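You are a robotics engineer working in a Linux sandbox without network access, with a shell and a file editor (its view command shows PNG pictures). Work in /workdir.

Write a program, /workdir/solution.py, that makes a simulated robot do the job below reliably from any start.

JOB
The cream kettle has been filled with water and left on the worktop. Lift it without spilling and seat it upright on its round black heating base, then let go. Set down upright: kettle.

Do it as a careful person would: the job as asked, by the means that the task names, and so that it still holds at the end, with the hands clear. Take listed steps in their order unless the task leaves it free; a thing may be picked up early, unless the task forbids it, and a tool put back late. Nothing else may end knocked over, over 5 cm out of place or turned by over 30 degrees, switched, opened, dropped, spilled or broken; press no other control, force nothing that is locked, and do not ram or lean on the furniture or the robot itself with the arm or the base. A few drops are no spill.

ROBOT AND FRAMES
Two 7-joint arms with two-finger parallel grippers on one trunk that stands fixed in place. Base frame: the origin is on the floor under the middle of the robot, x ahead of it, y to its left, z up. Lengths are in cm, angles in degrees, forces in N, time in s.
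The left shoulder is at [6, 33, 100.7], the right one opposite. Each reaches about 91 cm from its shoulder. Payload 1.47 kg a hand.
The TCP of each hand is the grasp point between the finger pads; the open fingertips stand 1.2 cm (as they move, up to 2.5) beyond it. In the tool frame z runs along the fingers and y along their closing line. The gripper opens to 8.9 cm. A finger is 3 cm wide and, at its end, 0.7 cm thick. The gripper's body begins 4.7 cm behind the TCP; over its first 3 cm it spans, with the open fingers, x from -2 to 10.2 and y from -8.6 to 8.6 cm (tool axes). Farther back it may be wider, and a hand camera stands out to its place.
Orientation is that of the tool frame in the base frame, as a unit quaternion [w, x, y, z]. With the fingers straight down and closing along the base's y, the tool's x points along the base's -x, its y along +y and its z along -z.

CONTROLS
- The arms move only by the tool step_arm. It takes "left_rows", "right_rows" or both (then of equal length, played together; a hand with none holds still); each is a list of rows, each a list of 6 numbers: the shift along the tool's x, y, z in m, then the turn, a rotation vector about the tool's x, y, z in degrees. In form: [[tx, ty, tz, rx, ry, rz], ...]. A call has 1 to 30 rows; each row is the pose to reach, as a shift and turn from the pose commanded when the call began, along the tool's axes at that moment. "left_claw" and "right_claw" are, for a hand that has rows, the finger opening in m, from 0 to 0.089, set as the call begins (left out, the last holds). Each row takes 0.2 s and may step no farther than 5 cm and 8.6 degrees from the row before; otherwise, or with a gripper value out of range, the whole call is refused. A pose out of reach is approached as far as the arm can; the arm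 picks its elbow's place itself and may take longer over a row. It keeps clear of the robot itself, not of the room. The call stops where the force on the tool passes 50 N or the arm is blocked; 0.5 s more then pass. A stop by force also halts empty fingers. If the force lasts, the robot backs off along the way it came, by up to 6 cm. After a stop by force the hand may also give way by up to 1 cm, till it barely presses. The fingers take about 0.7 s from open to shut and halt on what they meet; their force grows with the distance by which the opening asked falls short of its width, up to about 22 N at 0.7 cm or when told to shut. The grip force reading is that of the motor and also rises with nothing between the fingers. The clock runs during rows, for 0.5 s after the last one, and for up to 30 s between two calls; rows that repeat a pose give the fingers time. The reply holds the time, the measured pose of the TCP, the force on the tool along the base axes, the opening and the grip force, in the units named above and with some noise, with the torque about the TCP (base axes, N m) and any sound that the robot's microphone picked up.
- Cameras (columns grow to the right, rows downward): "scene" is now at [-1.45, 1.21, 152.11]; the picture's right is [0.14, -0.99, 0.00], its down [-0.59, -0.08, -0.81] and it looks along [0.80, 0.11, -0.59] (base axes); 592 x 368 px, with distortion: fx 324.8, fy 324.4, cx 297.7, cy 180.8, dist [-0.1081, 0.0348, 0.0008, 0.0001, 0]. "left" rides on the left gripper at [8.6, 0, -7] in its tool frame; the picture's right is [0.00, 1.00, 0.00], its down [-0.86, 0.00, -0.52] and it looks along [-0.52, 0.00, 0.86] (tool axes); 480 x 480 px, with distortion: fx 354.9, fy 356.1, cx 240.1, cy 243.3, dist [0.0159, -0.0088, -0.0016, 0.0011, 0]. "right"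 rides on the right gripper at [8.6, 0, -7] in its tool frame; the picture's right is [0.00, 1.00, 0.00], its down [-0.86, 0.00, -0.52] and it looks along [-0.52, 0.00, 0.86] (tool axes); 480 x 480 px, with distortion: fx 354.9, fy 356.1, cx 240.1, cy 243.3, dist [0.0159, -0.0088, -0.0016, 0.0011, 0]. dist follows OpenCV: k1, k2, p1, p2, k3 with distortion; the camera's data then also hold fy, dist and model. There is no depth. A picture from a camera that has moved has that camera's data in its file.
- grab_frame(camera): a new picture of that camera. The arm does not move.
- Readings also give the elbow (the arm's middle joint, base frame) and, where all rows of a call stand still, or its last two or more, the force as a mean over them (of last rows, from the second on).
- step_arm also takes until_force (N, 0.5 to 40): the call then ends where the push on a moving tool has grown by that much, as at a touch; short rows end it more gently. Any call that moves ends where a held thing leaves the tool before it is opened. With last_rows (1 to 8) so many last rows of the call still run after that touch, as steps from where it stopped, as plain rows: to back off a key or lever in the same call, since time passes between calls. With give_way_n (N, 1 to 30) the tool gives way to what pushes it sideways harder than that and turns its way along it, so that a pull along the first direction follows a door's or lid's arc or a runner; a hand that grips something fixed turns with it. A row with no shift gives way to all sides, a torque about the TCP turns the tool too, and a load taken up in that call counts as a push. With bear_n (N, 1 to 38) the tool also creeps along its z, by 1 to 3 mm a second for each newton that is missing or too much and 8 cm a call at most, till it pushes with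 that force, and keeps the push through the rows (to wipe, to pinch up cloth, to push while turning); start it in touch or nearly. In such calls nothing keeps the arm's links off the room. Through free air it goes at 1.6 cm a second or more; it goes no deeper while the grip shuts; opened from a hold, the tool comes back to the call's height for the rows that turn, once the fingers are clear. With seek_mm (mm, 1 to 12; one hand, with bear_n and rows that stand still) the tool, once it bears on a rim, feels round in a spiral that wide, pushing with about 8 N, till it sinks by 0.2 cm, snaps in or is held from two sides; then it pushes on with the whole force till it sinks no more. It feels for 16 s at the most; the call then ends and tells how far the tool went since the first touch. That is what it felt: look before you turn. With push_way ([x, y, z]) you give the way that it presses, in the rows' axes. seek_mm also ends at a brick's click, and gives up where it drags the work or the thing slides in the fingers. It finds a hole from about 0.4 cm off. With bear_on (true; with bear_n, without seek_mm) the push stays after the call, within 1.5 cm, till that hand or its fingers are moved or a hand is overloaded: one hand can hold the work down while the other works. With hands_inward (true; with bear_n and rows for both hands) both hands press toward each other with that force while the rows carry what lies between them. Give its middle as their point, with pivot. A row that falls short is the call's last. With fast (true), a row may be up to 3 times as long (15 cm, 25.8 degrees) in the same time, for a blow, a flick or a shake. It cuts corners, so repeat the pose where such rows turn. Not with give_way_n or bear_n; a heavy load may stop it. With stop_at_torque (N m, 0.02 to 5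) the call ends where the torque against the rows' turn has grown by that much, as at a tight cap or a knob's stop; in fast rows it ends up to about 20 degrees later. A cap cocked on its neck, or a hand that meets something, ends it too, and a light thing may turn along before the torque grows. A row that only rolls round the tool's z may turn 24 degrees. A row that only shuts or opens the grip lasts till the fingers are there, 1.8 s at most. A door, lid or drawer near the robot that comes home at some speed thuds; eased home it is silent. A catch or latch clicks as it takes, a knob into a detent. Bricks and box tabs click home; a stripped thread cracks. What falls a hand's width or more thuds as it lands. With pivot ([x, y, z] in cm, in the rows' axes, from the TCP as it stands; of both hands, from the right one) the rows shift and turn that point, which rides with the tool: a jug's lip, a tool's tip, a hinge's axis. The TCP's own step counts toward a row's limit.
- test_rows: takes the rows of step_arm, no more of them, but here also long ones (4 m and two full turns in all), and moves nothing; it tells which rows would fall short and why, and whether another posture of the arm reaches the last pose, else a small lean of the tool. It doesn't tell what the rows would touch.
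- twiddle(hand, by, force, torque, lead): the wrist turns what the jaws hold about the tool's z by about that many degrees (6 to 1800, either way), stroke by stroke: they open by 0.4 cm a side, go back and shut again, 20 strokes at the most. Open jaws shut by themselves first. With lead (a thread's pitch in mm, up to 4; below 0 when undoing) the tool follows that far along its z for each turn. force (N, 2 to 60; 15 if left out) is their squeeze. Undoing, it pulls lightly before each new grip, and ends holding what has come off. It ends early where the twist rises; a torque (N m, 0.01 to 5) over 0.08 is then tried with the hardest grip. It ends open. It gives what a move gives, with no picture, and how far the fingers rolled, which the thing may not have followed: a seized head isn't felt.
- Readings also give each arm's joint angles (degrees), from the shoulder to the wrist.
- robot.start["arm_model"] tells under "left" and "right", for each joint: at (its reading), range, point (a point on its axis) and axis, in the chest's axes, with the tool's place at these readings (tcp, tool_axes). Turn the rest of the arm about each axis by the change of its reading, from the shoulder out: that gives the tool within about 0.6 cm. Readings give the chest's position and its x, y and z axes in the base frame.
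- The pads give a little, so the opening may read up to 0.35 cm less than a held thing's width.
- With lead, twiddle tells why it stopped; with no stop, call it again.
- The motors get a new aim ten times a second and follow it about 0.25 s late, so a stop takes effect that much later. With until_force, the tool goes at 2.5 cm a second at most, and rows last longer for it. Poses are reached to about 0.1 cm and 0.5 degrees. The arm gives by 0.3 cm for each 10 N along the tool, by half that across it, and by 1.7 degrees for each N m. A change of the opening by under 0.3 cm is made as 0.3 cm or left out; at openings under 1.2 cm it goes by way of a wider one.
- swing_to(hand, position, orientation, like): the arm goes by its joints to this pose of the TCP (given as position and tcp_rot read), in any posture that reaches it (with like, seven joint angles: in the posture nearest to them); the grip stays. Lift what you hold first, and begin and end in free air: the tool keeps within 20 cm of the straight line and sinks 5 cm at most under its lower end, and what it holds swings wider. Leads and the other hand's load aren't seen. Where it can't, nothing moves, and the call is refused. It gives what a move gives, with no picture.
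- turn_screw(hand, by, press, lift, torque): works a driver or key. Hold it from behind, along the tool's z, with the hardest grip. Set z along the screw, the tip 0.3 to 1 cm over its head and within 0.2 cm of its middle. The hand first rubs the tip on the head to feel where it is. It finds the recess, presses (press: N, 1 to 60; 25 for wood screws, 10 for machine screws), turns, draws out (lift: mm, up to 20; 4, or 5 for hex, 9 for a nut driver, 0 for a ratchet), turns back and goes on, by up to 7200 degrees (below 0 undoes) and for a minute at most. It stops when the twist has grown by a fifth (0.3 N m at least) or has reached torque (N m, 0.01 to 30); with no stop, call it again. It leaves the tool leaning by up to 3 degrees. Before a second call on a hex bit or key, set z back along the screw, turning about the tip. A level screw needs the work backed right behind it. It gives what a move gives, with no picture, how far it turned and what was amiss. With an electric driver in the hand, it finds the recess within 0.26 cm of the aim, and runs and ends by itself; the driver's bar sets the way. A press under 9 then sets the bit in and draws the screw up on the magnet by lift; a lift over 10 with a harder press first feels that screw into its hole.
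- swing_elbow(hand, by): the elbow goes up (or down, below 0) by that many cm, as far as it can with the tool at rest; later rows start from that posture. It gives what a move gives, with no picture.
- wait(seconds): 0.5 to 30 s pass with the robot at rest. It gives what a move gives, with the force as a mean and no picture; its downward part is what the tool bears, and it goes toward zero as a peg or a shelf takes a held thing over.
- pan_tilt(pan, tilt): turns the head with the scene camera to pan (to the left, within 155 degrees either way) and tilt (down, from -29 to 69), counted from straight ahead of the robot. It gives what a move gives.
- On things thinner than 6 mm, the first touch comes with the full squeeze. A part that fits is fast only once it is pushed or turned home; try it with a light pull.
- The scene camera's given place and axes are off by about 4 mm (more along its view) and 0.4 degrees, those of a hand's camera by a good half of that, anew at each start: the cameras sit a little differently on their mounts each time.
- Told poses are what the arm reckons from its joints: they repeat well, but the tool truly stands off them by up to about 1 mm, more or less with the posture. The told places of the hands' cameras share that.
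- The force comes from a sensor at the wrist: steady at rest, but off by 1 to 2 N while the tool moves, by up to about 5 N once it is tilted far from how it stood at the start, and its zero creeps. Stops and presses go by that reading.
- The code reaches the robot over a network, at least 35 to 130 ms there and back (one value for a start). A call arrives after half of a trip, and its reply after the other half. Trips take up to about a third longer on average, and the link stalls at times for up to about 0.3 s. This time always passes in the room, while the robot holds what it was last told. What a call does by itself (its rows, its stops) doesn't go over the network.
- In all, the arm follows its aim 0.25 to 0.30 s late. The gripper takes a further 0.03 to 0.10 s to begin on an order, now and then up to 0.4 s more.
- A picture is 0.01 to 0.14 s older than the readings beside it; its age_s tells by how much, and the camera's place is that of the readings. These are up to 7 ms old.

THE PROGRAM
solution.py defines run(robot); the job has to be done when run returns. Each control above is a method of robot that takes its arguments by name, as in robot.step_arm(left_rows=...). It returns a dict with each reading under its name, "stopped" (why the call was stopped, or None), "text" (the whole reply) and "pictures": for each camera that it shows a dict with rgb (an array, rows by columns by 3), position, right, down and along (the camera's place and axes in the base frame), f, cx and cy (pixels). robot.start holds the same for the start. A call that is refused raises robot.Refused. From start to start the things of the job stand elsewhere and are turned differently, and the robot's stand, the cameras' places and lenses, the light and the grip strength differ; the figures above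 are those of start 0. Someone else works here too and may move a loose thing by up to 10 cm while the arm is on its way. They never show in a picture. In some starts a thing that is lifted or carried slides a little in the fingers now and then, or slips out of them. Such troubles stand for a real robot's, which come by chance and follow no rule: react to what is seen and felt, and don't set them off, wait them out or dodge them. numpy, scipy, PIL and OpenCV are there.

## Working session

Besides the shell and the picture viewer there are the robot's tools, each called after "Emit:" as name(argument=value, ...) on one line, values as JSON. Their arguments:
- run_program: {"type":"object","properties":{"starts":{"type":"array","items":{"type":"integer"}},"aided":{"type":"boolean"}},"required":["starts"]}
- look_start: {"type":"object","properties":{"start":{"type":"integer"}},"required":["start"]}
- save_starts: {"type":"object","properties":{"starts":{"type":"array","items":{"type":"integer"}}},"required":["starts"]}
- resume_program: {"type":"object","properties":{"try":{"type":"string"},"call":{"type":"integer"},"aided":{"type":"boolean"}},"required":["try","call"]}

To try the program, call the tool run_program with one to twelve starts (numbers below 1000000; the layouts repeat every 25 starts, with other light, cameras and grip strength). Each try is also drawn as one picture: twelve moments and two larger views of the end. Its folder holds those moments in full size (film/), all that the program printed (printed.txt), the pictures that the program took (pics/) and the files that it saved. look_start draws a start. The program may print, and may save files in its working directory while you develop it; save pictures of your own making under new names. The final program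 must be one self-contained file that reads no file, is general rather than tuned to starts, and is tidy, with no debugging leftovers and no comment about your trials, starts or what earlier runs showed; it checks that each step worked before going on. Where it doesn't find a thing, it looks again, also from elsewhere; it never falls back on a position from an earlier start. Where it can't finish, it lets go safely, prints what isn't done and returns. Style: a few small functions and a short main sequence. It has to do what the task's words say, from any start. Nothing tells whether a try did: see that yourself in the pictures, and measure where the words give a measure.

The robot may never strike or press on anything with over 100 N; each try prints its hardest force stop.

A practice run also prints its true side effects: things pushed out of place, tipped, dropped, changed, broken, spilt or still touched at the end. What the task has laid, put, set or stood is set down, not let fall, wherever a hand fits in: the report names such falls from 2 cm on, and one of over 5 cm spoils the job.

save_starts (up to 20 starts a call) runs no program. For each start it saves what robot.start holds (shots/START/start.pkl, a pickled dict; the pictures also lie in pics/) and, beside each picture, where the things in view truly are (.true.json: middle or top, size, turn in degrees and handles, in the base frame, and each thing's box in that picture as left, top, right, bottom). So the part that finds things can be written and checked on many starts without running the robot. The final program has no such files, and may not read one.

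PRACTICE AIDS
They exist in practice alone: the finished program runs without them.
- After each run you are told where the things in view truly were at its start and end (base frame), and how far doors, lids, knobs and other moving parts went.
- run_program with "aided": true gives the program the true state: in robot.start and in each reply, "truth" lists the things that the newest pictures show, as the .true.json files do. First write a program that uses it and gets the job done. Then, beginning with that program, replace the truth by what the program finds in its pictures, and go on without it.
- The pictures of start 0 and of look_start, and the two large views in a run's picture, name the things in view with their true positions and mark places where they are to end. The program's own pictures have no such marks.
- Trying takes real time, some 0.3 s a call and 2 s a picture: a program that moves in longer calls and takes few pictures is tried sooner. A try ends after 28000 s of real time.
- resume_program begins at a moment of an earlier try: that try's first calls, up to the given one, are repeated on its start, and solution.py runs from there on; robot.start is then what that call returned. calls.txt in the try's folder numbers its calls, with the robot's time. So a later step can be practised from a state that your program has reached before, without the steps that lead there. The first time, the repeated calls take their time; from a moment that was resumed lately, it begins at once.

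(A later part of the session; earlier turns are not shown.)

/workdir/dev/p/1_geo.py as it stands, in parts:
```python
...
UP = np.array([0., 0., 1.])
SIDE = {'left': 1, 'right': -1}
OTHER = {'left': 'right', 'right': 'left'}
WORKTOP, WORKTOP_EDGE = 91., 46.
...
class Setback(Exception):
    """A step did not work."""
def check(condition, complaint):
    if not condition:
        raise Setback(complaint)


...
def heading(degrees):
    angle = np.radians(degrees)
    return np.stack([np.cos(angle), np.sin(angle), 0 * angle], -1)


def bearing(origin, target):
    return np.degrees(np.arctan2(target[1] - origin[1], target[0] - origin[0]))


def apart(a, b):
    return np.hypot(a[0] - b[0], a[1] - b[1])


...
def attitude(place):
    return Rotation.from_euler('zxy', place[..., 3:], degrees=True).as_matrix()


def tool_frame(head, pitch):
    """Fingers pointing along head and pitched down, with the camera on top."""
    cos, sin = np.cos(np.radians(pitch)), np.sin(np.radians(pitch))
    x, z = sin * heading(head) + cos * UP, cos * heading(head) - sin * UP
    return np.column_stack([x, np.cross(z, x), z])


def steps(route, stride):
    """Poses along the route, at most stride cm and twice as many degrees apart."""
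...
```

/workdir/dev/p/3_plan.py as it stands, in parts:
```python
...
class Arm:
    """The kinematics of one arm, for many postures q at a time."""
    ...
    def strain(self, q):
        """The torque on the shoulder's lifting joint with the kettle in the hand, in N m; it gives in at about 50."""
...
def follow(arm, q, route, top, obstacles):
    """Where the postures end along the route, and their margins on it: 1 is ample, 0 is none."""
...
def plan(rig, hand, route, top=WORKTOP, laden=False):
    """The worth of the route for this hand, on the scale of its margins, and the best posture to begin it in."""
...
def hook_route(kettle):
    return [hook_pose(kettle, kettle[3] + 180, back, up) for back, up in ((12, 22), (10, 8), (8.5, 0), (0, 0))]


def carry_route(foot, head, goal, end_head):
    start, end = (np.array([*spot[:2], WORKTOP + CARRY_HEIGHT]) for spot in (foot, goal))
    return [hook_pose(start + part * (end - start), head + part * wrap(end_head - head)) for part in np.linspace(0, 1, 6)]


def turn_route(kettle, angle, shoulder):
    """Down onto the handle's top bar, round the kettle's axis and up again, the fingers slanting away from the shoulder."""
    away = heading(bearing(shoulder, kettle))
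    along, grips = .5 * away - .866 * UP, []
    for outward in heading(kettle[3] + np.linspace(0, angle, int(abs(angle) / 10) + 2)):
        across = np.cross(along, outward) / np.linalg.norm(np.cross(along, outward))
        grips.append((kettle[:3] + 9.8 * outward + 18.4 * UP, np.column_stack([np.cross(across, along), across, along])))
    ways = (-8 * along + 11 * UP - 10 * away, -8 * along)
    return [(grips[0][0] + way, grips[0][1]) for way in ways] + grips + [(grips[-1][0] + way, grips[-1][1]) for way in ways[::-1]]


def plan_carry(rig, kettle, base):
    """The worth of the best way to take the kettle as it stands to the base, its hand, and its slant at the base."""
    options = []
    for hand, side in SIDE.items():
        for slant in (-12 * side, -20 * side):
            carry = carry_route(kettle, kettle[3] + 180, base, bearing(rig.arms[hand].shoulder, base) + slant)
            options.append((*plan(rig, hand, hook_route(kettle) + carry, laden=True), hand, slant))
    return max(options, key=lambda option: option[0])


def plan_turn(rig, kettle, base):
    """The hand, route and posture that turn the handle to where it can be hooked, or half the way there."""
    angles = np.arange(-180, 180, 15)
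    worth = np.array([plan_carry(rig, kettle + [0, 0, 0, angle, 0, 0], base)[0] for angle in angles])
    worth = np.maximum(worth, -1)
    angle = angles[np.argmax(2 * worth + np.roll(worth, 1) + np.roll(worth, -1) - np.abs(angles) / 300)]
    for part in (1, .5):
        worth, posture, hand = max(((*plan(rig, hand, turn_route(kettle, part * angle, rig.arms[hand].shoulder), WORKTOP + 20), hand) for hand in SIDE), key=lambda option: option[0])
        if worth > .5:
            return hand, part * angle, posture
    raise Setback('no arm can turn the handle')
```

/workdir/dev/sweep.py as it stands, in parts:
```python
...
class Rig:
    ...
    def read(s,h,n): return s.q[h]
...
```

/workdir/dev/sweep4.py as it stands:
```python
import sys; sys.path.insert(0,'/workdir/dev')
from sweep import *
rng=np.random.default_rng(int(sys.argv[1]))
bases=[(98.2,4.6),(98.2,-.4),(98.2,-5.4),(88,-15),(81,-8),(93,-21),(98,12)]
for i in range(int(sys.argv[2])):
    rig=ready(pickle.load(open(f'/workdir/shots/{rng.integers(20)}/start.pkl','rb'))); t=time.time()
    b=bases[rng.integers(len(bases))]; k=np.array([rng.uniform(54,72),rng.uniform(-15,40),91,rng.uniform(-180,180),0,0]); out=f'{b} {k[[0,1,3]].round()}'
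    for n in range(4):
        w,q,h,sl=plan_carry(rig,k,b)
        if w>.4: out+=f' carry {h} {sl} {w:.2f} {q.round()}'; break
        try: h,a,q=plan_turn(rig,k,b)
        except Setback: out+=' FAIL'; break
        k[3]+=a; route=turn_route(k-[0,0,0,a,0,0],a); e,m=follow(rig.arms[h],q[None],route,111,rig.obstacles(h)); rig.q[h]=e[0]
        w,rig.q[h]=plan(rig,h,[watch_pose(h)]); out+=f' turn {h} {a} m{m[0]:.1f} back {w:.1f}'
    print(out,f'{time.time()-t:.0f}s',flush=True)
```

```bash
cd /workdir; python3 - <<'E'
s=open('dev/p/3_plan.py').read()
a=s.index('def plan_turn')
s=s[:a]+'''def plan_turn(rig, kettle, base):
    """The hand and the angle that turn the handle to where it can be hooked, or at least towards there."""
    angles = np.arange(-180, 180, 15)
    worth = np.array([max(plan_carry(rig, kettle + [0, 0, 0, angle, 0, 0], base)[0], -1) for angle in angles])
    check(worth.max() > 0, 'no arm reaches both the kettle and the base')
    best = angles[np.argmax(2 * worth + np.roll(worth, 1) + np.roll(worth, -1) - np.abs(angles) / 300)]
    for angle in (best, best - 360 * np.sign(best), best / 2, best / 4):
        worth = {hand: plan(rig, hand, turn_route(kettle, angle, arm.shoulder), WORKTOP + 20)[0] for hand, arm in rig.arms.items()}
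        hand = max(worth, key=worth.get)
        if worth[hand] > .5:
            return hand, angle
    raise Setback('no arm can turn the handle')


'''
open('dev/p/3_plan.py','w').write(s)
s=open('dev/sweep4.py').read()
s=s.replace("h,a,q=plan_turn","h,a=plan_turn").replace("route=turn_route(k-[0,0,0,a,0,0],a);","route=turn_route(k-[0,0,0,a,0,0],a,rig.arms[h].shoulder); q=plan(rig,h,route,111)[1];").replace("except Setback: out+=' FAIL'","except Setback as e: out+=f' FAIL {e}'")
open('dev/sweep4.py','w').write(s)
E
export OMP_NUM_THREADS=1; time (python3 dev/sweep4.py 0 30 > /tmp/a0 & python3 dev/sweep4.py 1 30 > /tmp/a1; wait); cat /tmp/a0 /tmp/a1 | sed 's/  */ /g'
```

```text
(81, -8) [ 59. -13. -174.] turn left 60 m1.0 back 1.0 carry right 20 0.99 [ -3. -15. -26. 121. 88. 94. -107.] 6s
(93, -21) [70. 18. 83.] turn left -195 m1.0 back 1.0 carry right 12 0.97 [ 20. 4. -5. 102. 109. 56. -113.] 7s
(88, -15) [ 71. 30. -179.] turn left -45 m0.8 back 0.9 carry left -20 0.97 [ -79. -11. 34. 117. 102. 93. -107.] 7s
(98, 12) [ 55. 25. -117.] turn left 225 m1.0 back 0.9 carry left -20 0.97 [ 12. 14. -72. 101. 98. 135. -105.] 7s
(98, 12) [ 64. 1. -28.] turn left 135 m1.0 back 0.9 carry left -20 0.98 [ 50. -7. -61. 111. 92. 84. -108.] 7s
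(98.2, 4.6) [56. 22. 53.] turn left 60 m1.0 back 1.0 carry left -20 0.84 [ 31. -15. -69. 112. 78. 102. -106.] 6s
(81, -8) [ 61. 40. 173.] turn left -30 m1.0 back 0.9 carry left -20 0.98 [ 7. -33. -52. 125. 74. 73. -104.] 7s
(81, -8) [ 66. 23. -40.] turn left -60 m1.0 back 1.0 carry right 20 0.97 [ 38. 13. -27. 93. 107. 72. -107.] 6s
(98.2, 4.6) [ 67. 14. -68.] turn left 180 m1.0 back 1.0 carry left -12 0.85 [ 18. 7. -51. 102. 98. 104. -106.] 8s
(88, -15) [ 70. 36. -51.] turn left 195 m1.0 back 1.0 carry left -20 0.90 [ -68. -14. 18. 121. 101. 90. -108.] 8s
(81, -8) [ 60. 18. -58.] turn left -45 m1.0 back 1.0 carry right 20 0.98 [ -75. -30. 69. 115. 124. 94. -102.] 7s
(98.2, -5.4) [70. -3. 44.] FAIL no arm can turn the handle 8s
(98.2, 4.6) [ 69. 28. -94.] turn left 225 m1.0 back 1.0 carry left -12 0.84 [ 16. -11. -52. 114. 89. 85. -108.] 7s
(98, 12) [ 55. 3. -126.] turn left 225 m1.0 back 0.9 carry left -20 0.98 [ 41. -11. -58. 113. 85. 96. -107.] 7s
(88, -15) [ 68. -2. -161.] turn left 45 m1.0 back 1.0 carry right 20 0.98 [ -13. -8. 1. 115. 100. 78. -109.] 6s
(98.2, -5.4) [ 58. -10. 29.] turn right -135 m1.0 back 1.0 carry right 20 0.87 [ 42. -16. -63. 114. 81. 92. -106.] 6s
(98.2, -5.4) [ 66. -4. 159.] turn right -270 m1.0 back 0.9 carry right 20 0.87 [ 56. -9. -68. 110. 91. 80. -108.] 7s
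(98.2, -5.4) [ 56. 20. 154.] turn right 52.5 m1.0 back 1.0 turn left 60 m1.0 back 1.0 carry right 12 0.87 [ 43. 0. -33. 107. 100. 78. -109.] 13s
(88, -15) [ 71. 12. -27.] turn left -90 m1.0 back 1.0 carry right 20 0.97 [ -5. -3. 16. 109. 110. 56. -114.] 6s
(81, -8) [ 72. 37. -14.] turn left 150 m1.0 back 1.0 carry left -20 0.97 [ 25. 13. -81. 104. 106. 105. -105.] 7s
(93, -21) [ 63. 14. 103.] turn left -210 m1.0 back 1.0 carry right 20 0.98 [ -38. -9. 43. 114. 108. 73. -110.] 8s
(98.2, -5.4) [ 67. 24. 156.] turn left -255 m1.0 back 1.0 carry right 20 0.85 [ 60. 25. -59. 88. 120. 83. -102.] 8s
(98.2, 4.6) [ 67. 36. 168.] turn left -30 m1.0 back 0.9 carry left -12 0.82 [ 6. -15. -50. 117. 86. 83. -108.] 7s
(98.2, 4.6) [ 70. 39. 165.] carry left -12 0.72 [ -2. -42. -19. 139. 102. 33. -115.] 0s
(98.2, -0.4) [ 72. 34. 116.] carry left -12 0.67 [-17. 38. -48. 68. 121. 125. -92.] 0s
(88, -15) [ 58. 29. 152.] turn left -30 m1.0 back 0.9 carry left -12 0.97 [ 12. -12. -61. 113. 82. 103. -106.] 6s
(98.2, -0.4) [ 64. 9. 155.] turn right -45 m1.0 back 1.0 carry left -12 0.69 [ 30. -4. -53. 110. 91. 94. -107.] 5s
(98.2, 4.6) [ 67. 19. -170.] turn left 300 m1.0 back 0.9 carry left -12 0.85 [ 20. -26. -40. 126. 87. 65. -109.] 6s
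(93, -21) [54. 27. 5.] turn left -90 m1.0 back 1.0 carry right 12 0.97 [ 19. 13. -3. 92. 99. 80. -106.] 5s
(98, 12) [ 55. 31. -156.] turn right -37.5 m1.0 back 1.0 FAIL no arm can turn the handle 11s
(88, -15) [ 71. -7. 162.] turn right -45 m1.0 back 1.0 carry left -20 0.96 [ -56. -7. 55. 111. 109. 69. -111.] 7s
(98.2, -5.4) [ 62. 31. -33.] turn left -75 m1.0 back 1.0 carry right 12 0.85 [ 56. 2. -24. 103. 115. 46. -117.] 7s
(88, -15) [54. 26. 14.] turn left 90 m1.0 back 1.0 carry left -20 0.96 [ 0. 26. -66. 91. 108. 145. -101.] 7s
(98.2, -5.4) [ 68. 2. -17.] turn right -90 m0.6 back -0.1 carry right 20 0.92 [ -79. 41. 99. 103. 61. 48. -101.] 6s
(98.2, 4.6) [ 61. -4. -86.] turn left 195 m1.0 back 0.9 carry left -12 0.83 [ 38. -17. -37. 120. 93. 69. -110.] 8s
(93, -21) [ 59. 12. 173.] turn left 90 m1.0 back 1.0 carry right 12 0.98 [ 0. 0. -0. 107. 98. 85. -108.] 7s
(98, 12) [ 67. 15. -80.] turn left 195 m1.0 back 1.0 carry left -20 0.98 [ 49. 6. -82. 106. 99. 102. -106.] 7s
(98.2, -0.4) [ 71. 13. -138.] turn left 30 m1.0 back 1.0 carry right 12 0.70 [ 46. 11. -44. 97. 109. 74. -107.] 6s
(81, -8) [ 68. 19. 150.] carry left -20 0.87 [ -12. -43. 3. 143. 112. 43. -111.] 0s
(98.2, 4.6) [ 64. 10. -158.] turn right -90 m0.8 back 1.0 carry left -12 0.86 [ 25. -9. -48. 113. 90. 90. -108.] 7s
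(81, -8) [ 69. 18. -86.] carry right 20 0.96 [ 7. 45. -5. 45. 100. 91. -90.] 0s
(93, -21) [63. 13. 91.] turn left -195 m1.0 back 1.0 carry right 20 0.98 [ 1. -2. 3. 109. 102. 74. -110.] 9s
(98.2, -0.4) [ 69. 23. 103.] carry left -12 0.67 [-11. 39. -45. 66. 120. 127. -92.] 0s
(98.2, -0.4) [ 68. -4. -151.] turn left 30 m1.0 back 1.0 carry right 12 0.71 [ 35. -17. -40. 120. 94. 63. -111.] 7s
(93, -21) [ 70. 33. -10.] turn left -105 m1.0 back 1.0 carry right 20 0.96 [ 47. 13. -13. 89. 121. 36. -119.] 8s
(98.2, -0.4) [54. 21. 79.] turn left 30 m1.0 back 1.0 carry left -12 0.62 [ 0. -5. -45. 111. 85. 115. -107.] 7s
(93, -21) [59. -3. 50.] turn right -150 m1.0 back 0.9 carry right 20 0.50 [-122. -33. 80. 109. 122. 131. -98.] 7s
(93, -21) [71. -7. -6.] FAIL no arm can turn the handle 7s
(98, 12) [ 62. 17. -171.] turn left 285 m1.0 back 0.9 carry left -12 0.97 [ 9. -5. -44. 111. 89. 101. -107.] 8s
(81, -8) [ 71. 30. 139.] carry left -20 0.98 [ -48. -13. 6. 120. 99. 86. -108.] 0s
(81, -8) [ 58. 27. -104.] carry right 20 0.97 [ -10. -4. 35. 109. 111. 56. -114.] 0s
(93, -21) [ 55. 30. -121.] turn left 30 m1.0 back 1.0 carry right 20 0.97 [ 46. 10. -25. 96. 106. 72. -108.] 7s
(98.2, -5.4) [ 60. 23. -116.] carry right 12 0.84 [ 56. -15. -21. 118. 119. 33. -127.] 0s
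(98.2, -5.4) [ 54. -1. -28.] turn right -60 m1.0 back 1.0 carry right 12 0.86 [ 23. 11. -46. 99. 97. 117. -105.] 11s
(98.2, 4.6) [65. 6. 81.] turn right 30 m1.0 back 1.0 carry left -12 0.86 [ 27. -5. -45. 111. 93. 87. -108.] 8s
(81, -8) [62. 33. 48.] turn left 75 m1.0 back 0.9 carry left -20 0.98 [ -45. 4. -10. 103. 90. 113. -106.] 7s
(93, -21) [ 60. 15. -109.] carry right 20 0.98 [ -35. -19. 39. 122. 114. 74. -109.] 0s
(98, 12) [ 58. -1. -154.] turn right -105 m1.0 back 1.0 carry left -20 0.98 [ -68. -8. 49. 113. 99. 101. -107.] 8s
(98.2, -0.4) [ 68. 23. -134.] turn left 30 m1.0 back 1.0 carry right 12 0.69 [ 49. 14. -37. 93. 111. 68. -108.] 7s
(98.2, -5.4) [ 62. 22. -16.] turn left -90 m1.0 back 1.0 carry right 20 0.85 [ 77. -7. -55. 110. 104. 54. -115.] 7s
real	3m24.959s
user	6m15.798s
sys	0m1.135s
```

```bash
cd /workdir; python3 - <<'E'
s=open('dev/p/3_plan.py').read()
a=s.index('def turn_route'); b=s.index('def plan_carry')
s=s[:a]+'''def turn_route(kettle, angle, shoulder):
    """Down onto the handle's top bar, round the kettle's axis and up again, the fingers slanting away from the shoulder."""
    away, bars = heading(bearing(shoulder, kettle)), heading(kettle[3] + np.linspace(0, angle, int(abs(angle) / 10) + 2))
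    along, grips = .5 * away - .866 * UP, []
    camera_fits_over_lid = np.all(bars @ away < -.35)
    for bar in bars:
        across = np.cross(along, -bar if camera_fits_over_lid else bar)
        across /= np.linalg.norm(across)
        grips.append((kettle[:3] + 9.8 * bar + 18.4 * UP, np.column_stack([np.cross(across, along), across, along])))
    entry, leave = ([(position - 8 * along, frame), (position - 8 * along - 10 * away + 11 * UP, frame)]
                    for position, frame in (grips[0], grips[-1]))
    return entry[::-1] + grips + leave


'''+s[b:]
s=s.replace("options.append((*plan(rig, hand, hook_route(kettle) + carry, laden=True), hand, slant))","options.append((plan(rig, hand, hook_route(kettle) + carry, laden=True)[0], hand, slant))").replace("return max(options, key=lambda option: option[0])","return max(options)")
open('dev/p/3_plan.py','w').write(s)
s=open('dev/sweep4.py').read()
s=s.replace("w,q,h,sl=plan_carry","w,h,sl=plan_carry").replace(" {q.round()}'","'").replace("rng.uniform(54,72)","rng.uniform(52,68)")
open('dev/sweep4.py','w').write(s)
E
export OMP_NUM_THREADS=1; time (python3 dev/sweep4.py 0 30 > /tmp/a0 & python3 dev/sweep4.py 1 30 > /tmp/a1; wait); cat /tmp/a0 /tmp/a1 | sed 's/  */ /g; s/m1.0 //g; s/back \(1.0\|0.9\)//g'
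```

```text
(81, -8) [ 56. -13. -174.] turn right 60  carry right 20 0.99 6s
(93, -21) [67. 18. 83.] turn left -180  carry right 20 0.97 6s
(88, -15) [ 67. 30. -179.] turn left -45  carry left -12 0.96 7s
(98, 12) [ 53. 25. -117.] turn left 225  carry left -20 0.97 7s
(98, 12) [ 61. 1. -28.] turn left 120  carry left -20 0.97 8s
(98.2, 4.6) [54. 22. 53.] turn left 45  carry left -12 0.83 7s
(81, -8) [ 58. 40. 173.] turn left -45  carry left -20 0.97 7s
(81, -8) [ 62. 23. -40.] turn left -60  carry right 20 0.97 7s
(98.2, 4.6) [ 64. 14. -68.] turn left 180  carry left -20 0.83 8s
(88, -15) [ 66. 36. -51.] turn left 180  carry left -20 0.97 8s
(81, -8) [ 57. 18. -58.] turn left -30  carry right 20 0.97 8s
(98.2, -5.4) [66. -3. 44.] turn right -150  turn left -15  carry right 20 0.81 15s
(98.2, 4.6) [ 65. 28. -94.] turn left 225  carry left -20 0.83 8s
(98, 12) [ 53. 3. -126.] turn left 225  carry left -20 0.98 7s
(88, -15) [ 65. -2. -161.] turn right 45  carry right 20 0.98 7s
(98.2, -5.4) [ 55. -10. 29.] turn right -120  carry right 12 0.86 6s
(98.2, -5.4) [ 63. -4. 159.] turn right 90  carry right 20 0.86 7s
(98.2, -5.4) [ 54. 20. 154.] turn right 60.0  turn left 60  carry right 12 0.70 14s
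(88, -15) [ 67. 12. -27.] turn left -75  carry right 20 0.97 7s
(81, -8) [ 68. 37. -14.] turn left 150  carry left -20 0.98 5s
(93, -21) [ 60. 14. 103.] turn left -195  carry right 20 0.98 7s
(98.2, -5.4) [ 64. 24. 156.] turn left -255  carry right 12 0.86 6s
(98.2, 4.6) [ 64. 36. 168.] turn left -45  carry left -12 0.84 5s
(98.2, 4.6) [ 66. 39. 165.] carry left -20 0.66 0s
(98.2, -0.4) [ 68. 34. 116.] carry left -12 0.66 0s
(88, -15) [ 56. 29. 152.] FAIL no arm can turn the handle 6s
(98.2, -0.4) [ 61. 9. 155.] turn right -45  carry left -12 0.68 6s
(98.2, 4.6) [ 64. 19. -170.] turn left -75  carry left -12 0.85 5s
(93, -21) [52. 27. 5.] turn left -90  carry right 20 0.97 8s
(98, 12) [ 53. 31. -156.] turn right -45.0  FAIL no arm can turn the handle 14s
(88, -15) [ 67. -7. 162.] turn right -60  carry left -20 0.98 7s
(98.2, -5.4) [ 59. 31. -33.] turn left -60  carry right 20 0.86 6s
(88, -15) [52. 26. 14.] turn left 90  carry left -20 0.96 7s
(98.2, -5.4) [ 65. 2. -17.] turn left -90  carry right 20 0.84 7s
(98.2, 4.6) [ 58. -4. -86.] turn left 195  carry left -12 0.84 8s
(93, -21) [ 56. 12. 173.] turn right 90  carry right 20 0.98 7s
(98, 12) [ 64. 15. -80.] turn left 195  carry left -20 0.98 7s
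(98.2, -0.4) [ 68. 13. -138.] turn left 30  carry right 12 0.70 6s
(81, -8) [ 64. 19. 150.] turn left -30  carry left -20 0.98 7s
(98.2, 4.6) [ 60. 10. -158.] turn left -90  carry left -20 0.84 8s
(81, -8) [ 66. 18. -86.] carry right 20 0.97 0s
(93, -21) [60. 13. 91.] turn left -195  carry right 20 0.98 10s
(98.2, -0.4) [ 65. 23. 103.] carry left -12 0.68 0s
(98.2, -0.4) [ 65. -4. -151.] turn right 45  carry right 12 0.71 7s
(93, -21) [ 66. 33. -10.] turn left -105  carry right 20 0.96 8s
(98.2, -0.4) [52. 21. 79.] carry left -12 0.66 0s
(93, -21) [57. -3. 50.] turn right -150  carry right 20 0.98 8s
(93, -21) [67. -7. -6.] turn right -105  carry right 20 0.98 7s
(98, 12) [ 59. 17. -171.] turn right -75  carry left -20 0.99 7s
(81, -8) [ 67. 30. 139.] carry left -20 0.98 0s
(81, -8) [ 56. 27. -104.] carry right 20 0.97 1s
(93, -21) [ 53. 30. -121.] carry right 12 0.42 0s
(98.2, -5.4) [ 57. 23. -116.] carry right 20 0.84 0s
(98.2, -5.4) [ 52. -1. -28.] turn right -60  carry right 12 0.86 6s
(98.2, 4.6) [62. 6. 81.] carry left -12 0.80 0s
(81, -8) [59. 33. 48.] turn left 75  carry left -20 0.99 6s
(93, -21) [ 57. 15. -109.] carry right 20 0.98 0s
(98, 12) [ 56. -1. -154.] turn right -105  carry left -20 0.98 6s
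(98.2, -0.4) [ 64. 23. -134.] turn left 30  carry right 12 0.66 7s
(98.2, -5.4) [ 59. 22. -16.] turn left -75  carry right 12 0.85 6s
real	3m39.490s
user	6m10.140s
sys	0m0.996s
```

```bash
cd /workdir; sed -i 's/^for k in .*/for k in [(50,30),(54,22),(56,29),(53,40),(52,0),(62,35),(66,8),(72,8),(70,-3),(65,-11)]:/' dev/sweep5.py; OMP_NUM_THREADS=1 python3 dev/sweep5.py; python3 - <<'E'
s=open('dev/p/3_plan.py').read()
s=s.replace("""    entry, leave = ([(position - 8 * along, frame), (position - 8 * along - 10 * away + 11 * UP, frame)]
                    for position, frame in (grips[0], grips[-1]))
""","""    ways = (-8 * along, -8 * along + 11 * UP - (apart(shoulder, kettle) - 52) * .6 * away)
    entry, leave = ([(position + way, frame) for way in ways] for position, frame in (grips[0], grips[-1]))
""")
open('dev/p/3_plan.py','w').write(s)
E
echo;  OMP_NUM_THREADS=1 python3 dev/sweep5.py
```

```text
(50, 30) left MLLML...............LLMM right .........MMXXXXXXXXXXM..
(54, 22) left LL...................LLM right ..........MMMXXXXXXM....
(56, 29) left ML....................LM right ........MMXXXXXXXXXXXXM.
(53, 40) left MLMM..................LL right XM...MMXXXXXXXXXXXXXXXXX
(52, 0) left ........................ right ........................
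(62, 35) left ........................ right XMMMMMXXXXXXXXXXXXXXXXXX
(66, 8) left ........................ right ..........MMXXXXXMM.....
(72, 8) left .......MMMMMMM.......... right .......MMXXXXXXXXXXXM...
(70, -3) left .....MMXXXXXXXM......... right ..........MMMMMMM.......
(65, -11) left ....MMMXXXXXXM.......... right ........................

(50, 30) left ........................ right .........MMMMMXXXXMMMM..
(54, 22) left ........................ right ..........MMMMMMMMMM....
(56, 29) left ........................ right ........MMMMMXXXXXXMMMM.
(53, 40) left ........................ right MM...MMMMMMMXXXXXXXXXMMM
(52, 0) left ........................ right ........................
(62, 35) left ........................ right MMMMMMMMMMMXXXXXXXXXXMMM
(66, 8) left ........................ right ..........MMMMMMMMM.....
(72, 8) left .......MMMMMMM.......... right .......MMMMMXXXXXMMMM...
(70, -3) left .....MMMMMMMMMM......... right ..........MMMMMMM.......
(65, -11) left ....MMMMMMMMMM.......... right ........................
```

```bash
cd /workdir; cat > dev/p/4_rig.py <<'E'
# Moving

class Rig:
    """The robot with its newest readings."""

    def __init__(self, robot):
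        self.robot, self.state, self.chance = robot, dict(robot.start), np.random.default_rng(0)
        self.arms = {hand: Arm(robot.start, hand) for hand in SIDE}
        self.force_zero = dict.fromkeys(SIDE, 0.)

    def call(self, control, **arguments):
        try:
            self.state.update(getattr(self.robot, control)(**arguments))
        except self.robot.Refused as refusal:
            raise Setback(f'{control} was refused: {refusal}')
        return self.state

    def read(self, hand, name):
        return np.array(self.state[f'{hand}_{name}'])

    def pose(self, hand):
        return self.read(hand, 'position'), Rotation.from_quat(np.roll(self.read(hand, 'tcp_rot'), -1)).as_matrix()

    def load(self, hand):
        return self.force_zero[hand] - self.read(hand, 'contact_force')[2]

    def obstacles(self, hand):
        """Balls that fill the other arm and the trunk."""
        other = self.arms[OTHER[hand]]
        balls = other.balls(self.read(OTHER[hand], 'joint angles')[None])[0]
        return np.vstack([balls, np.linspace(other.shoulder, balls[:2].mean(0), 4), np.linspace(80 * UP, 150 * UP, 8)])

    def look(self, *cameras):
        return [self.call('grab_frame', camera=camera)['pictures'][camera] for camera in cameras]

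    def grip(self, hand, opening):
        self.call('step_arm', **{f'{hand}_rows': [[0.] * 6] * 4, f'{hand}_claw': opening / 100})
        return self.read(hand, 'finger_gap')

    def move(self, hand, route, stride=2., **options):
        """Follows the route, and tells whether the hand got to its end without a stop."""
        poses = list(steps([self.pose(hand), *route], stride))
        for first in range(0, len(poses), 30):
            position, frame = self.pose(hand)
            rows = [[*(p - position) @ frame / 100, *Rotation.from_matrix(frame.T @ f).as_rotvec(degrees=True)]
                    for p, f in poses[first:first + 30]]
            if self.call('step_arm', **{f'{hand}_rows': np.array(rows).tolist()}, **options)['stopped']:
                return False
        return True

    def shift(self, hand, by, stride=2., **options):
        position, frame = self.pose(hand)
        return self.move(hand, [(position + by, frame)], stride, **options)

    def swing(self, hand, route, top=WORKTOP, laden=False):
        """Brings the hand to the start of the route, in a posture from which it can follow it."""
        position, frame = route[0]
        for _ in range(3):
            worth, posture = plan(self, hand, route, top, laden)
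            check(worth > 0, f'the {hand} arm has no safe way')
            self.call('swing_to', hand=hand, position=position.tolist(), like=posture.tolist(),
                      orientation=np.roll(Rotation.from_matrix(frame).as_quat(), 1).tolist())
            check(not self.state['stopped'], f'the {hand} arm was stopped on its way')
            posture = self.read(hand, 'joint angles')[None]
            if follow(self.arms[hand], posture, [self.pose(hand), *route], top, self.obstacles(hand))[1][0] > .3:
                return
        raise Setback(f'the {hand} arm did not take a fit posture')


E
cat > dev/e8.py <<'E'
import pickle,time
def true_places(truth):
    d={x['name']:x for x in truth}; out={}
    if 'kettle' in d:
        from scipy.optimize import least_squares
        k=d['kettle']; l=d.get('kettle lid'); c=np.array(k['centre'])
        p=np.array([*(c-2.8*heading(k['yaw'])-9.8*UP),k['yaw'],0,0.])
        if l and k['tilt']>0:
            def f(v):
                q=np.array([*v[:3],k['yaw'],*v[3:]]); R=attitude(q)
                return np.r_[v[:3]+R@[2.8,0,9.8]-c,v[:3]+R@[0,0,19.9]-l['centre']]
            v=least_squares(f,[*p[:3],0,0]).x; p=np.array([*v[:3],k['yaw'],*v[3:]])
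        elif l: p[:2]=(p[:2]+l['centre'][:2])/2
        out['kettle']=p
    if 'kettle base' in d:
        b=d['kettle base']; out['base']=np.array([*b['centre'][:2],b['centre'][2]-1.1,0,0,0.]); out['btilt']=b['tilt']
    return out
LOG=[]; T={}
def snap(rig,tag,*cams):
    pics=[]
    for c in cams:
        pics.append(rig.look(c)[0]); T.update(true_places(rig.state['truth']))
    LOG.append(dict(tag=tag,cams=cams,pics=[{k:v for k,v in p.items()} for p in pics],truth=dict(T),poses={h:rig.pose(h) for h in SIDE}))
    print('  ',tag,{k:np.round(v,1).tolist() for k,v in T.items()})
    return T['kettle'].copy(),T['base'].copy()
def brief(rig,h,tag=''):
    p,R=rig.pose(h); r=rig.state
    print(f"{tag} t={r['time']} {h} p={p.round(2)} z={R[:,2].round(3)} F={r[h+'_contact_force']} T={r[h+'_ft_torque']} gap={r[h+'_finger_gap']} q={np.round(r[h+'_joint angles'])} stop={r['stopped']}")
def watch_pose(hand): return np.array([40.,10+48*SIDE[hand],128.]),tool_frame(-51*SIDE[hand],8)
def rise(rig,hand):
    position,shoulder=rig.pose(hand)[0],rig.arms[hand].shoulder
    rig.shift(hand,np.array([*.2*(shoulder-position)[:2],130-position[2]]),3)
def survey(rig):
    astray=[h for h in SIDE if np.linalg.norm(rig.pose(h)[0]-watch_pose(h)[0])>1]
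    for h in astray: rise(rig,h)
    for h in astray: rig.swing(h,[watch_pose(h)]); brief(rig,h,'watch')
    rig.call('pan_tilt',pan=8,tilt=38)
    return snap(rig,'survey','scene','left','right')
def set_down(rig,hand):
    for i in range(10):
        load=rig.load(hand)
        if abs(load)<1.5: return
        rig.shift(hand,-UP*(5 if load>10 else .1*load),.2,until_force=float(max(abs(load)-3,2))); brief(rig,hand,'down')
def let_go(rig,hand):
    set_down(rig,hand); rig.grip(hand,6); brief(rig,hand,'open'); rig.shift(hand,-10*rig.pose(hand)[1][:,2])
def turn_handle(rig,kettle,base):
    hand,angle=plan_turn(rig,kettle,base); print('turn',hand,angle); sh=rig.arms[hand].shoulder
    route=turn_route(kettle,angle,sh); rig.swing(hand,route,WORKTOP+20); brief(rig,hand,'entry')
    snap(rig,'turn entry',hand)
    rig.move(hand,route[1:2],**{hand+'_claw':.06})
    k,_=snap(rig,'turn sight',hand,OTHER[hand],'scene'); check(apart(k,kettle)<1.5,'moved')
    try:
        check(rig.move(hand,route[2:3],1,until_force=5),'touch'); rig.grip(hand,0); brief(rig,hand,'shut')
        rig.force_zero[hand]=rig.read(hand,'contact_force')[2]
        ok=rig.move(hand,route[3:-2],1.5); brief(rig,hand,'turned')
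    finally:
        rig.grip(hand,6); rig.shift(hand,-10*rig.pose(hand)[1][:,2])
def fetch(rig,hand,slant,kettle,base):
    arm=rig.arms[hand]; O=OTHER[hand]; az=bearing(arm.shoulder,base); end=az+slant; head=kettle[3]+180
    route=hook_route(kettle); rig.swing(hand,route+carry_route(kettle,head,base,end),laden=True); brief(rig,hand,'entry')
    snap(rig,'entry',hand); rig.move(hand,route[1:2],**{hand+'_claw':.06})
    k,_=snap(rig,'sight',hand,O,'scene'); check(apart(k,kettle)<1.5,'moved')
    rig.move(hand,route[2:3]); k,_=snap(rig,'prehook',hand,O); check(apart(k,kettle)<1.5,'moved')
    rig.force_zero[hand]=rig.read(hand,'contact_force')[2]
    try:
        ok=rig.move(hand,route[3:],1,until_force=3); brief(rig,hand,'in'); check(ok,'touch')
        gap=rig.grip(hand,0); brief(rig,hand,'shut'); check(.6<gap<2,'gap')
        near=base[:3]-4*heading(az); carry=carry_route(kettle,head,near,end)
        rig.move(hand,carry[:1],.7); brief(rig,hand,'lifted'); snap(rig,'lifted',O,hand)
        for p in carry[1:]:
            ok=rig.move(hand,[p]); brief(rig,hand,'carry'); check(ok and rig.load(hand)>8,'lost')
        print('strain',arm.strain(rig.read(hand,'joint angles')[None]))
        back=bearing(base,rig.arms[O].shoulder)-25*SIDE[O]
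        rig.move(O,[(base[:3]*[1,1,0]+38*heading(back)+118*UP,tool_frame(back+180,5))],4); brief(rig,O,'observer')
        k,b=snap(rig,'near',O,'scene',hand); check(apart(b,base)<3,'base moved')
        rig.shift(hand,(b-k)[:3]*[1,1,0]-.8*UP,1); brief(rig,hand,'over'); print('strain',arm.strain(rig.read(hand,'joint angles')[None]))
        set_down(rig,hand); snap(rig,'down',O)
    finally: let_go(rig,hand)
    rise(rig,hand); k,b=snap(rig,'final',O,hand,'scene'); print('offset',(k-b).round(2))
def run(robot):
    rig=Rig(robot)
    for attempt in range(6):
        try:
            kettle,base=survey(rig)
            worth,hand,slant=plan_carry(rig,kettle,base); print('plan',worth,hand,slant)
            if worth<.4: turn_handle(rig,kettle,base); continue
            fetch(rig,hand,slant,kettle,base); break
        except Setback as e: print('SETBACK',e)
    pickle.dump(LOG,open('log.pkl','wb'))
E
cat dev/p/1_geo.py dev/p/3_plan.py dev/p/4_rig.py dev/e8.py > solution.py; python3 -c "import solution"
```

```text
(no output)
```

Emit:
run_program(starts=[10,6], aided=true)

```text
start 10: the program ran to its end; ended at 99 s after 76 calls; force stops 0; side effects: none; picture: runs/011_start10/film.png
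truly, at the start (base frame, cm): kettle middle [59.3, 21.0, 100.8], turned -175.0 degrees; kettle base middle [98.2, 4.6, 92.1], turned 41.0 degrees; kettle lid middle [62.1, 21.2, 110.9], turned to -0.0 degrees (shut 0.0, open 82.0)
truly, at the end (base frame, cm): kettle middle [97.7, 5.1, 102.4], turned 151.0 degrees; kettle base middle [100.0, 3.4, 92.1], turned 36.0 degrees; kettle lid middle [100.2, 3.7, 112.5], turned to -0.0 degrees (shut 0.0, open 82.0); kettle base cord middle [100.7, 14.8, 95.5]; kettle switch middle [100.3, 14.7, 94.8], turned to -0.0 degrees (shut 0.0, open 14.0); kettle base plug middle [107.8, 15.0, 107.0], turned -90.0 degrees; folded tea towel middle [88.0, 33.0, 91.8], turned -84.0 degrees; washing-up liquid middle [99.0, 48.0, 102.2], turned -75.0 degrees
truly, parts that move: kettle lid turns from 0 (shut) to 82 (open) degrees: -0 at the start, -0 to -0 on the way, -0 at the end; kettle switch turns from 0 (shut) to 14 (open) degrees: -0 at the start, -0 to -0 on the way, -0 at the end
  15.  143.   18. -121.] stop=stopped in row 2 (left hand): the force on the tool changed by as much as was asked; the commanded pose now lies on the row's line, as far along as the tool got
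down t=88.7 left p=[ 92.45   7.61 107.28] z=[ 0.867 -0.482  0.125] F=[-0.8, 0.2, -5.5] T=[0.21, 0.59, 0.1] gap=1.24 q=[  19.   78.  -22.   15.  143.   18. -120.] stop=stopped in row 2 (left hand): the force on the tool changed by as much as was asked; the commanded pose now lies on the row's line, as far along as the tool got
down t=89.7 left p=[ 92.47   7.63 107.28] z=[ 0.867 -0.483  0.126] F=[-2.5, 0.2, -5.2] T=[0.16, 0.54, 0.15] gap=1.24 q=[  19.   78.  -21.   15.  142.   18. -121.] stop=stopped in row 2 (left hand): the force on the tool changed by as much as was asked; the commanded pose now lies on the row's line, as far along as the tool got
down t=90.6 left p=[ 92.46   7.65 107.28] z=[ 0.865 -0.485  0.126] F=[-1.8, 0.5, -5.5] T=[0.19, 0.52, -0.02] gap=1.24 q=[  19.   78.  -21.   14.  142.   18. -120.] stop=stopped in row 2 (left hand): the force on the tool changed by as much as was asked; the commanded pose now lies on the row's line, as far along as the tool got
down t=91.6 left p=[ 92.45   7.66 107.28] z=[ 0.865 -0.485  0.126] F=[0.3, 0.2, -5.1] T=[0.2, 0.55, 0.14] gap=1.24 q=[  19.   79.  -21.   14.  141.   18. -120.] stop=stopped in row 2 (left hand): the force on the tool changed by as much as was asked; the commanded pose now lies on the row's line, as far along as the tool got
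down t=92.5 left p=[ 92.46   7.63 107.28] z=[ 0.868 -0.481  0.126] F=[-2.5, 0.6, -5.5] T=[0.19, 0.56, 0.06] gap=1.24 q=[  19.   78.  -21.   15.  142.   18. -121.] stop=stopped in row 2 (left hand): the force on the tool changed by as much as was asked; the commanded pose now lies on the row's line, as far along as the tool got
down t=93.5 left p=[ 92.45   7.64 107.28] z=[ 0.868 -0.481  0.126] F=[0.5, -0.2, -5.2] T=[0.2, 0.52, 0.08] gap=1.24 q=[  19.   78.  -21.   14.  141.   17. -120.] stop=stopped in row 2 (left hand): the force on the tool changed by as much as was asked; the commanded pose now lies on the row's line, as far along as the tool got
open t=95.8 left p=[ 92.4    7.64 107.3 ] z=[ 0.867 -0.482  0.129] F=[-0.5, 0.4, -0.2] T=[0.01, -0.01, -0.02] gap=5.96 q=[  19.   79.  -20.   13.  141.   17. -120.] stop=None
   final {'kettle': [100.2, 3.7, 92.6, 151.0, 0.0, 0.0], 'base': [100.0, 3.4, 91.0, 0.0, 0.0, 0.0], 'btilt': 0}
offset [  0.17   0.32   1.6  151.     0.     0.  ]

start 6: the program ran to its end; ended at 116 s after 77 calls; force stops 0; side effects: none; picture: runs/011_start6/film.png
truly, at the start (base frame, cm): kettle middle [61.8, 8.9, 100.8], turned 18.0 degrees; kettle base middle [89.8, -17.2, 92.1], turned -102.0 degrees; kettle lid middle [59.1, 8.2, 110.9], turned to -0.0 degrees (shut 0.0, open 82.0); kettle switch middle [67.0, 0.5, 93.2], turned to -0.0 degrees (shut 0.0, open 14.0)
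truly, at the end (base frame, cm): kettle middle [87.8, -18.6, 102.4], turned -148.0 degrees; kettle base middle [90.0, -17.1, 92.1], turned -101.0 degrees; folded tea towel middle [88.0, 28.0, 91.8], turned -84.0 degrees; kettle lid middle [90.2, -17.2, 112.5], turned to -0.0 degrees (shut 0.0, open 82.0); kettle switch middle [80.7, -11.6, 94.8], turned to 0.0 degrees (shut 0.0, open 14.0); kettle base plug middle [107.8, 10.0, 107.0], turned -90.0 degrees
truly, parts that move: kettle lid turns from 0 (shut) to 82 (open) degrees: -0 at the start, -0 to -0 on the way, -0 at the end; kettle switch turns from 0 (shut) to 14 (open) degrees: -0 at the start, -0 to -0 on the way, 0 at the end
ed in row 3 (right hand): the force on the tool changed by as much as was asked; the commanded pose now lies on the row's line, as far along as the tool got
down t=101.5 right p=[ 82.57 -21.37 107.33] z=[0.853 0.505 0.131] F=[-4.0, -1.4, -6.1] T=[-0.1, 0.52, -0.18] gap=1.29 q=[  -6.   32.   10.   91.  140.   46. -152.] stop=stopped in row 3 (right hand): the force on the tool changed by as much as was asked; the commanded pose now lies on the row's line, as far along as the tool got
down t=102.8 right p=[ 82.58 -21.43 107.28] z=[0.853 0.504 0.133] F=[-2.7, -1.5, -5.9] T=[-0.12, 0.52, -0.1] gap=1.29 q=[  -6.   32.   10.   91.  140.   46. -152.] stop=stopped in row 4 (right hand): the force on the tool changed by as much as was asked; the commanded pose now lies on the row's line, as far along as the tool got
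down t=104.1 right p=[ 82.56 -21.39 107.29] z=[0.855 0.502 0.131] F=[-3.1, -1.6, -5.6] T=[-0.13, 0.56, -0.11] gap=1.29 q=[  -6.   32.   10.   91.  140.   46. -152.] stop=stopped in row 3 (right hand): the force on the tool changed by as much as was asked; the commanded pose now lies on the row's line, as far along as the tool got
down t=105.3 right p=[ 82.61 -21.42 107.31] z=[0.851 0.508 0.131] F=[-1.6, -1.1, -6.6] T=[0.03, 0.51, -0.07] gap=1.29 q=[  -6.   32.   10.   91.  139.   46. -152.] stop=stopped in row 3 (right hand): the force on the tool changed by as much as was asked; the commanded pose now lies on the row's line, as far along as the tool got
down t=106.6 right p=[ 82.61 -21.42 107.29] z=[0.852 0.507 0.133] F=[-3.2, -1.6, -6.3] T=[-0.08, 0.47, -0.1] gap=1.29 q=[  -6.   32.   10.   91.  139.   46. -152.] stop=stopped in row 3 (right hand): the force on the tool changed by as much as was asked; the commanded pose now lies on the row's line, as far along as the tool got
down t=108.0 right p=[ 82.6  -21.41 107.28] z=[0.854 0.503 0.133] F=[-2.4, -1.2, -6.0] T=[-0.13, 0.51, -0.11] gap=1.29 q=[  -6.   32.   10.   91.  140.   46. -152.] stop=stopped in row 4 (right hand): the force on the tool changed by as much as was asked; the commanded pose now lies on the row's line, as far along as the tool got
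open t=111.4 right p=[ 82.52 -21.37 106.6 ] z=[0.853 0.508 0.116] F=[0.3, 0.7, 0.0] T=[0.16, 0.03, -0.02] gap=5.97 q=[  -5.   33.   10.   91.  139.   46. -152.] stop=None
   final {'kettle': [90.2, -17.2, 92.6, -148.0, 0.0, 0.0], 'base': [90.0, -17.1, 91.0, 0.0, 0.0, 0.0], 'btilt': 0}
offset [ 1.90e-01 -6.00e-02  1.60e+00 -1.48e+02  0.00e+00  0.00e+00]
```

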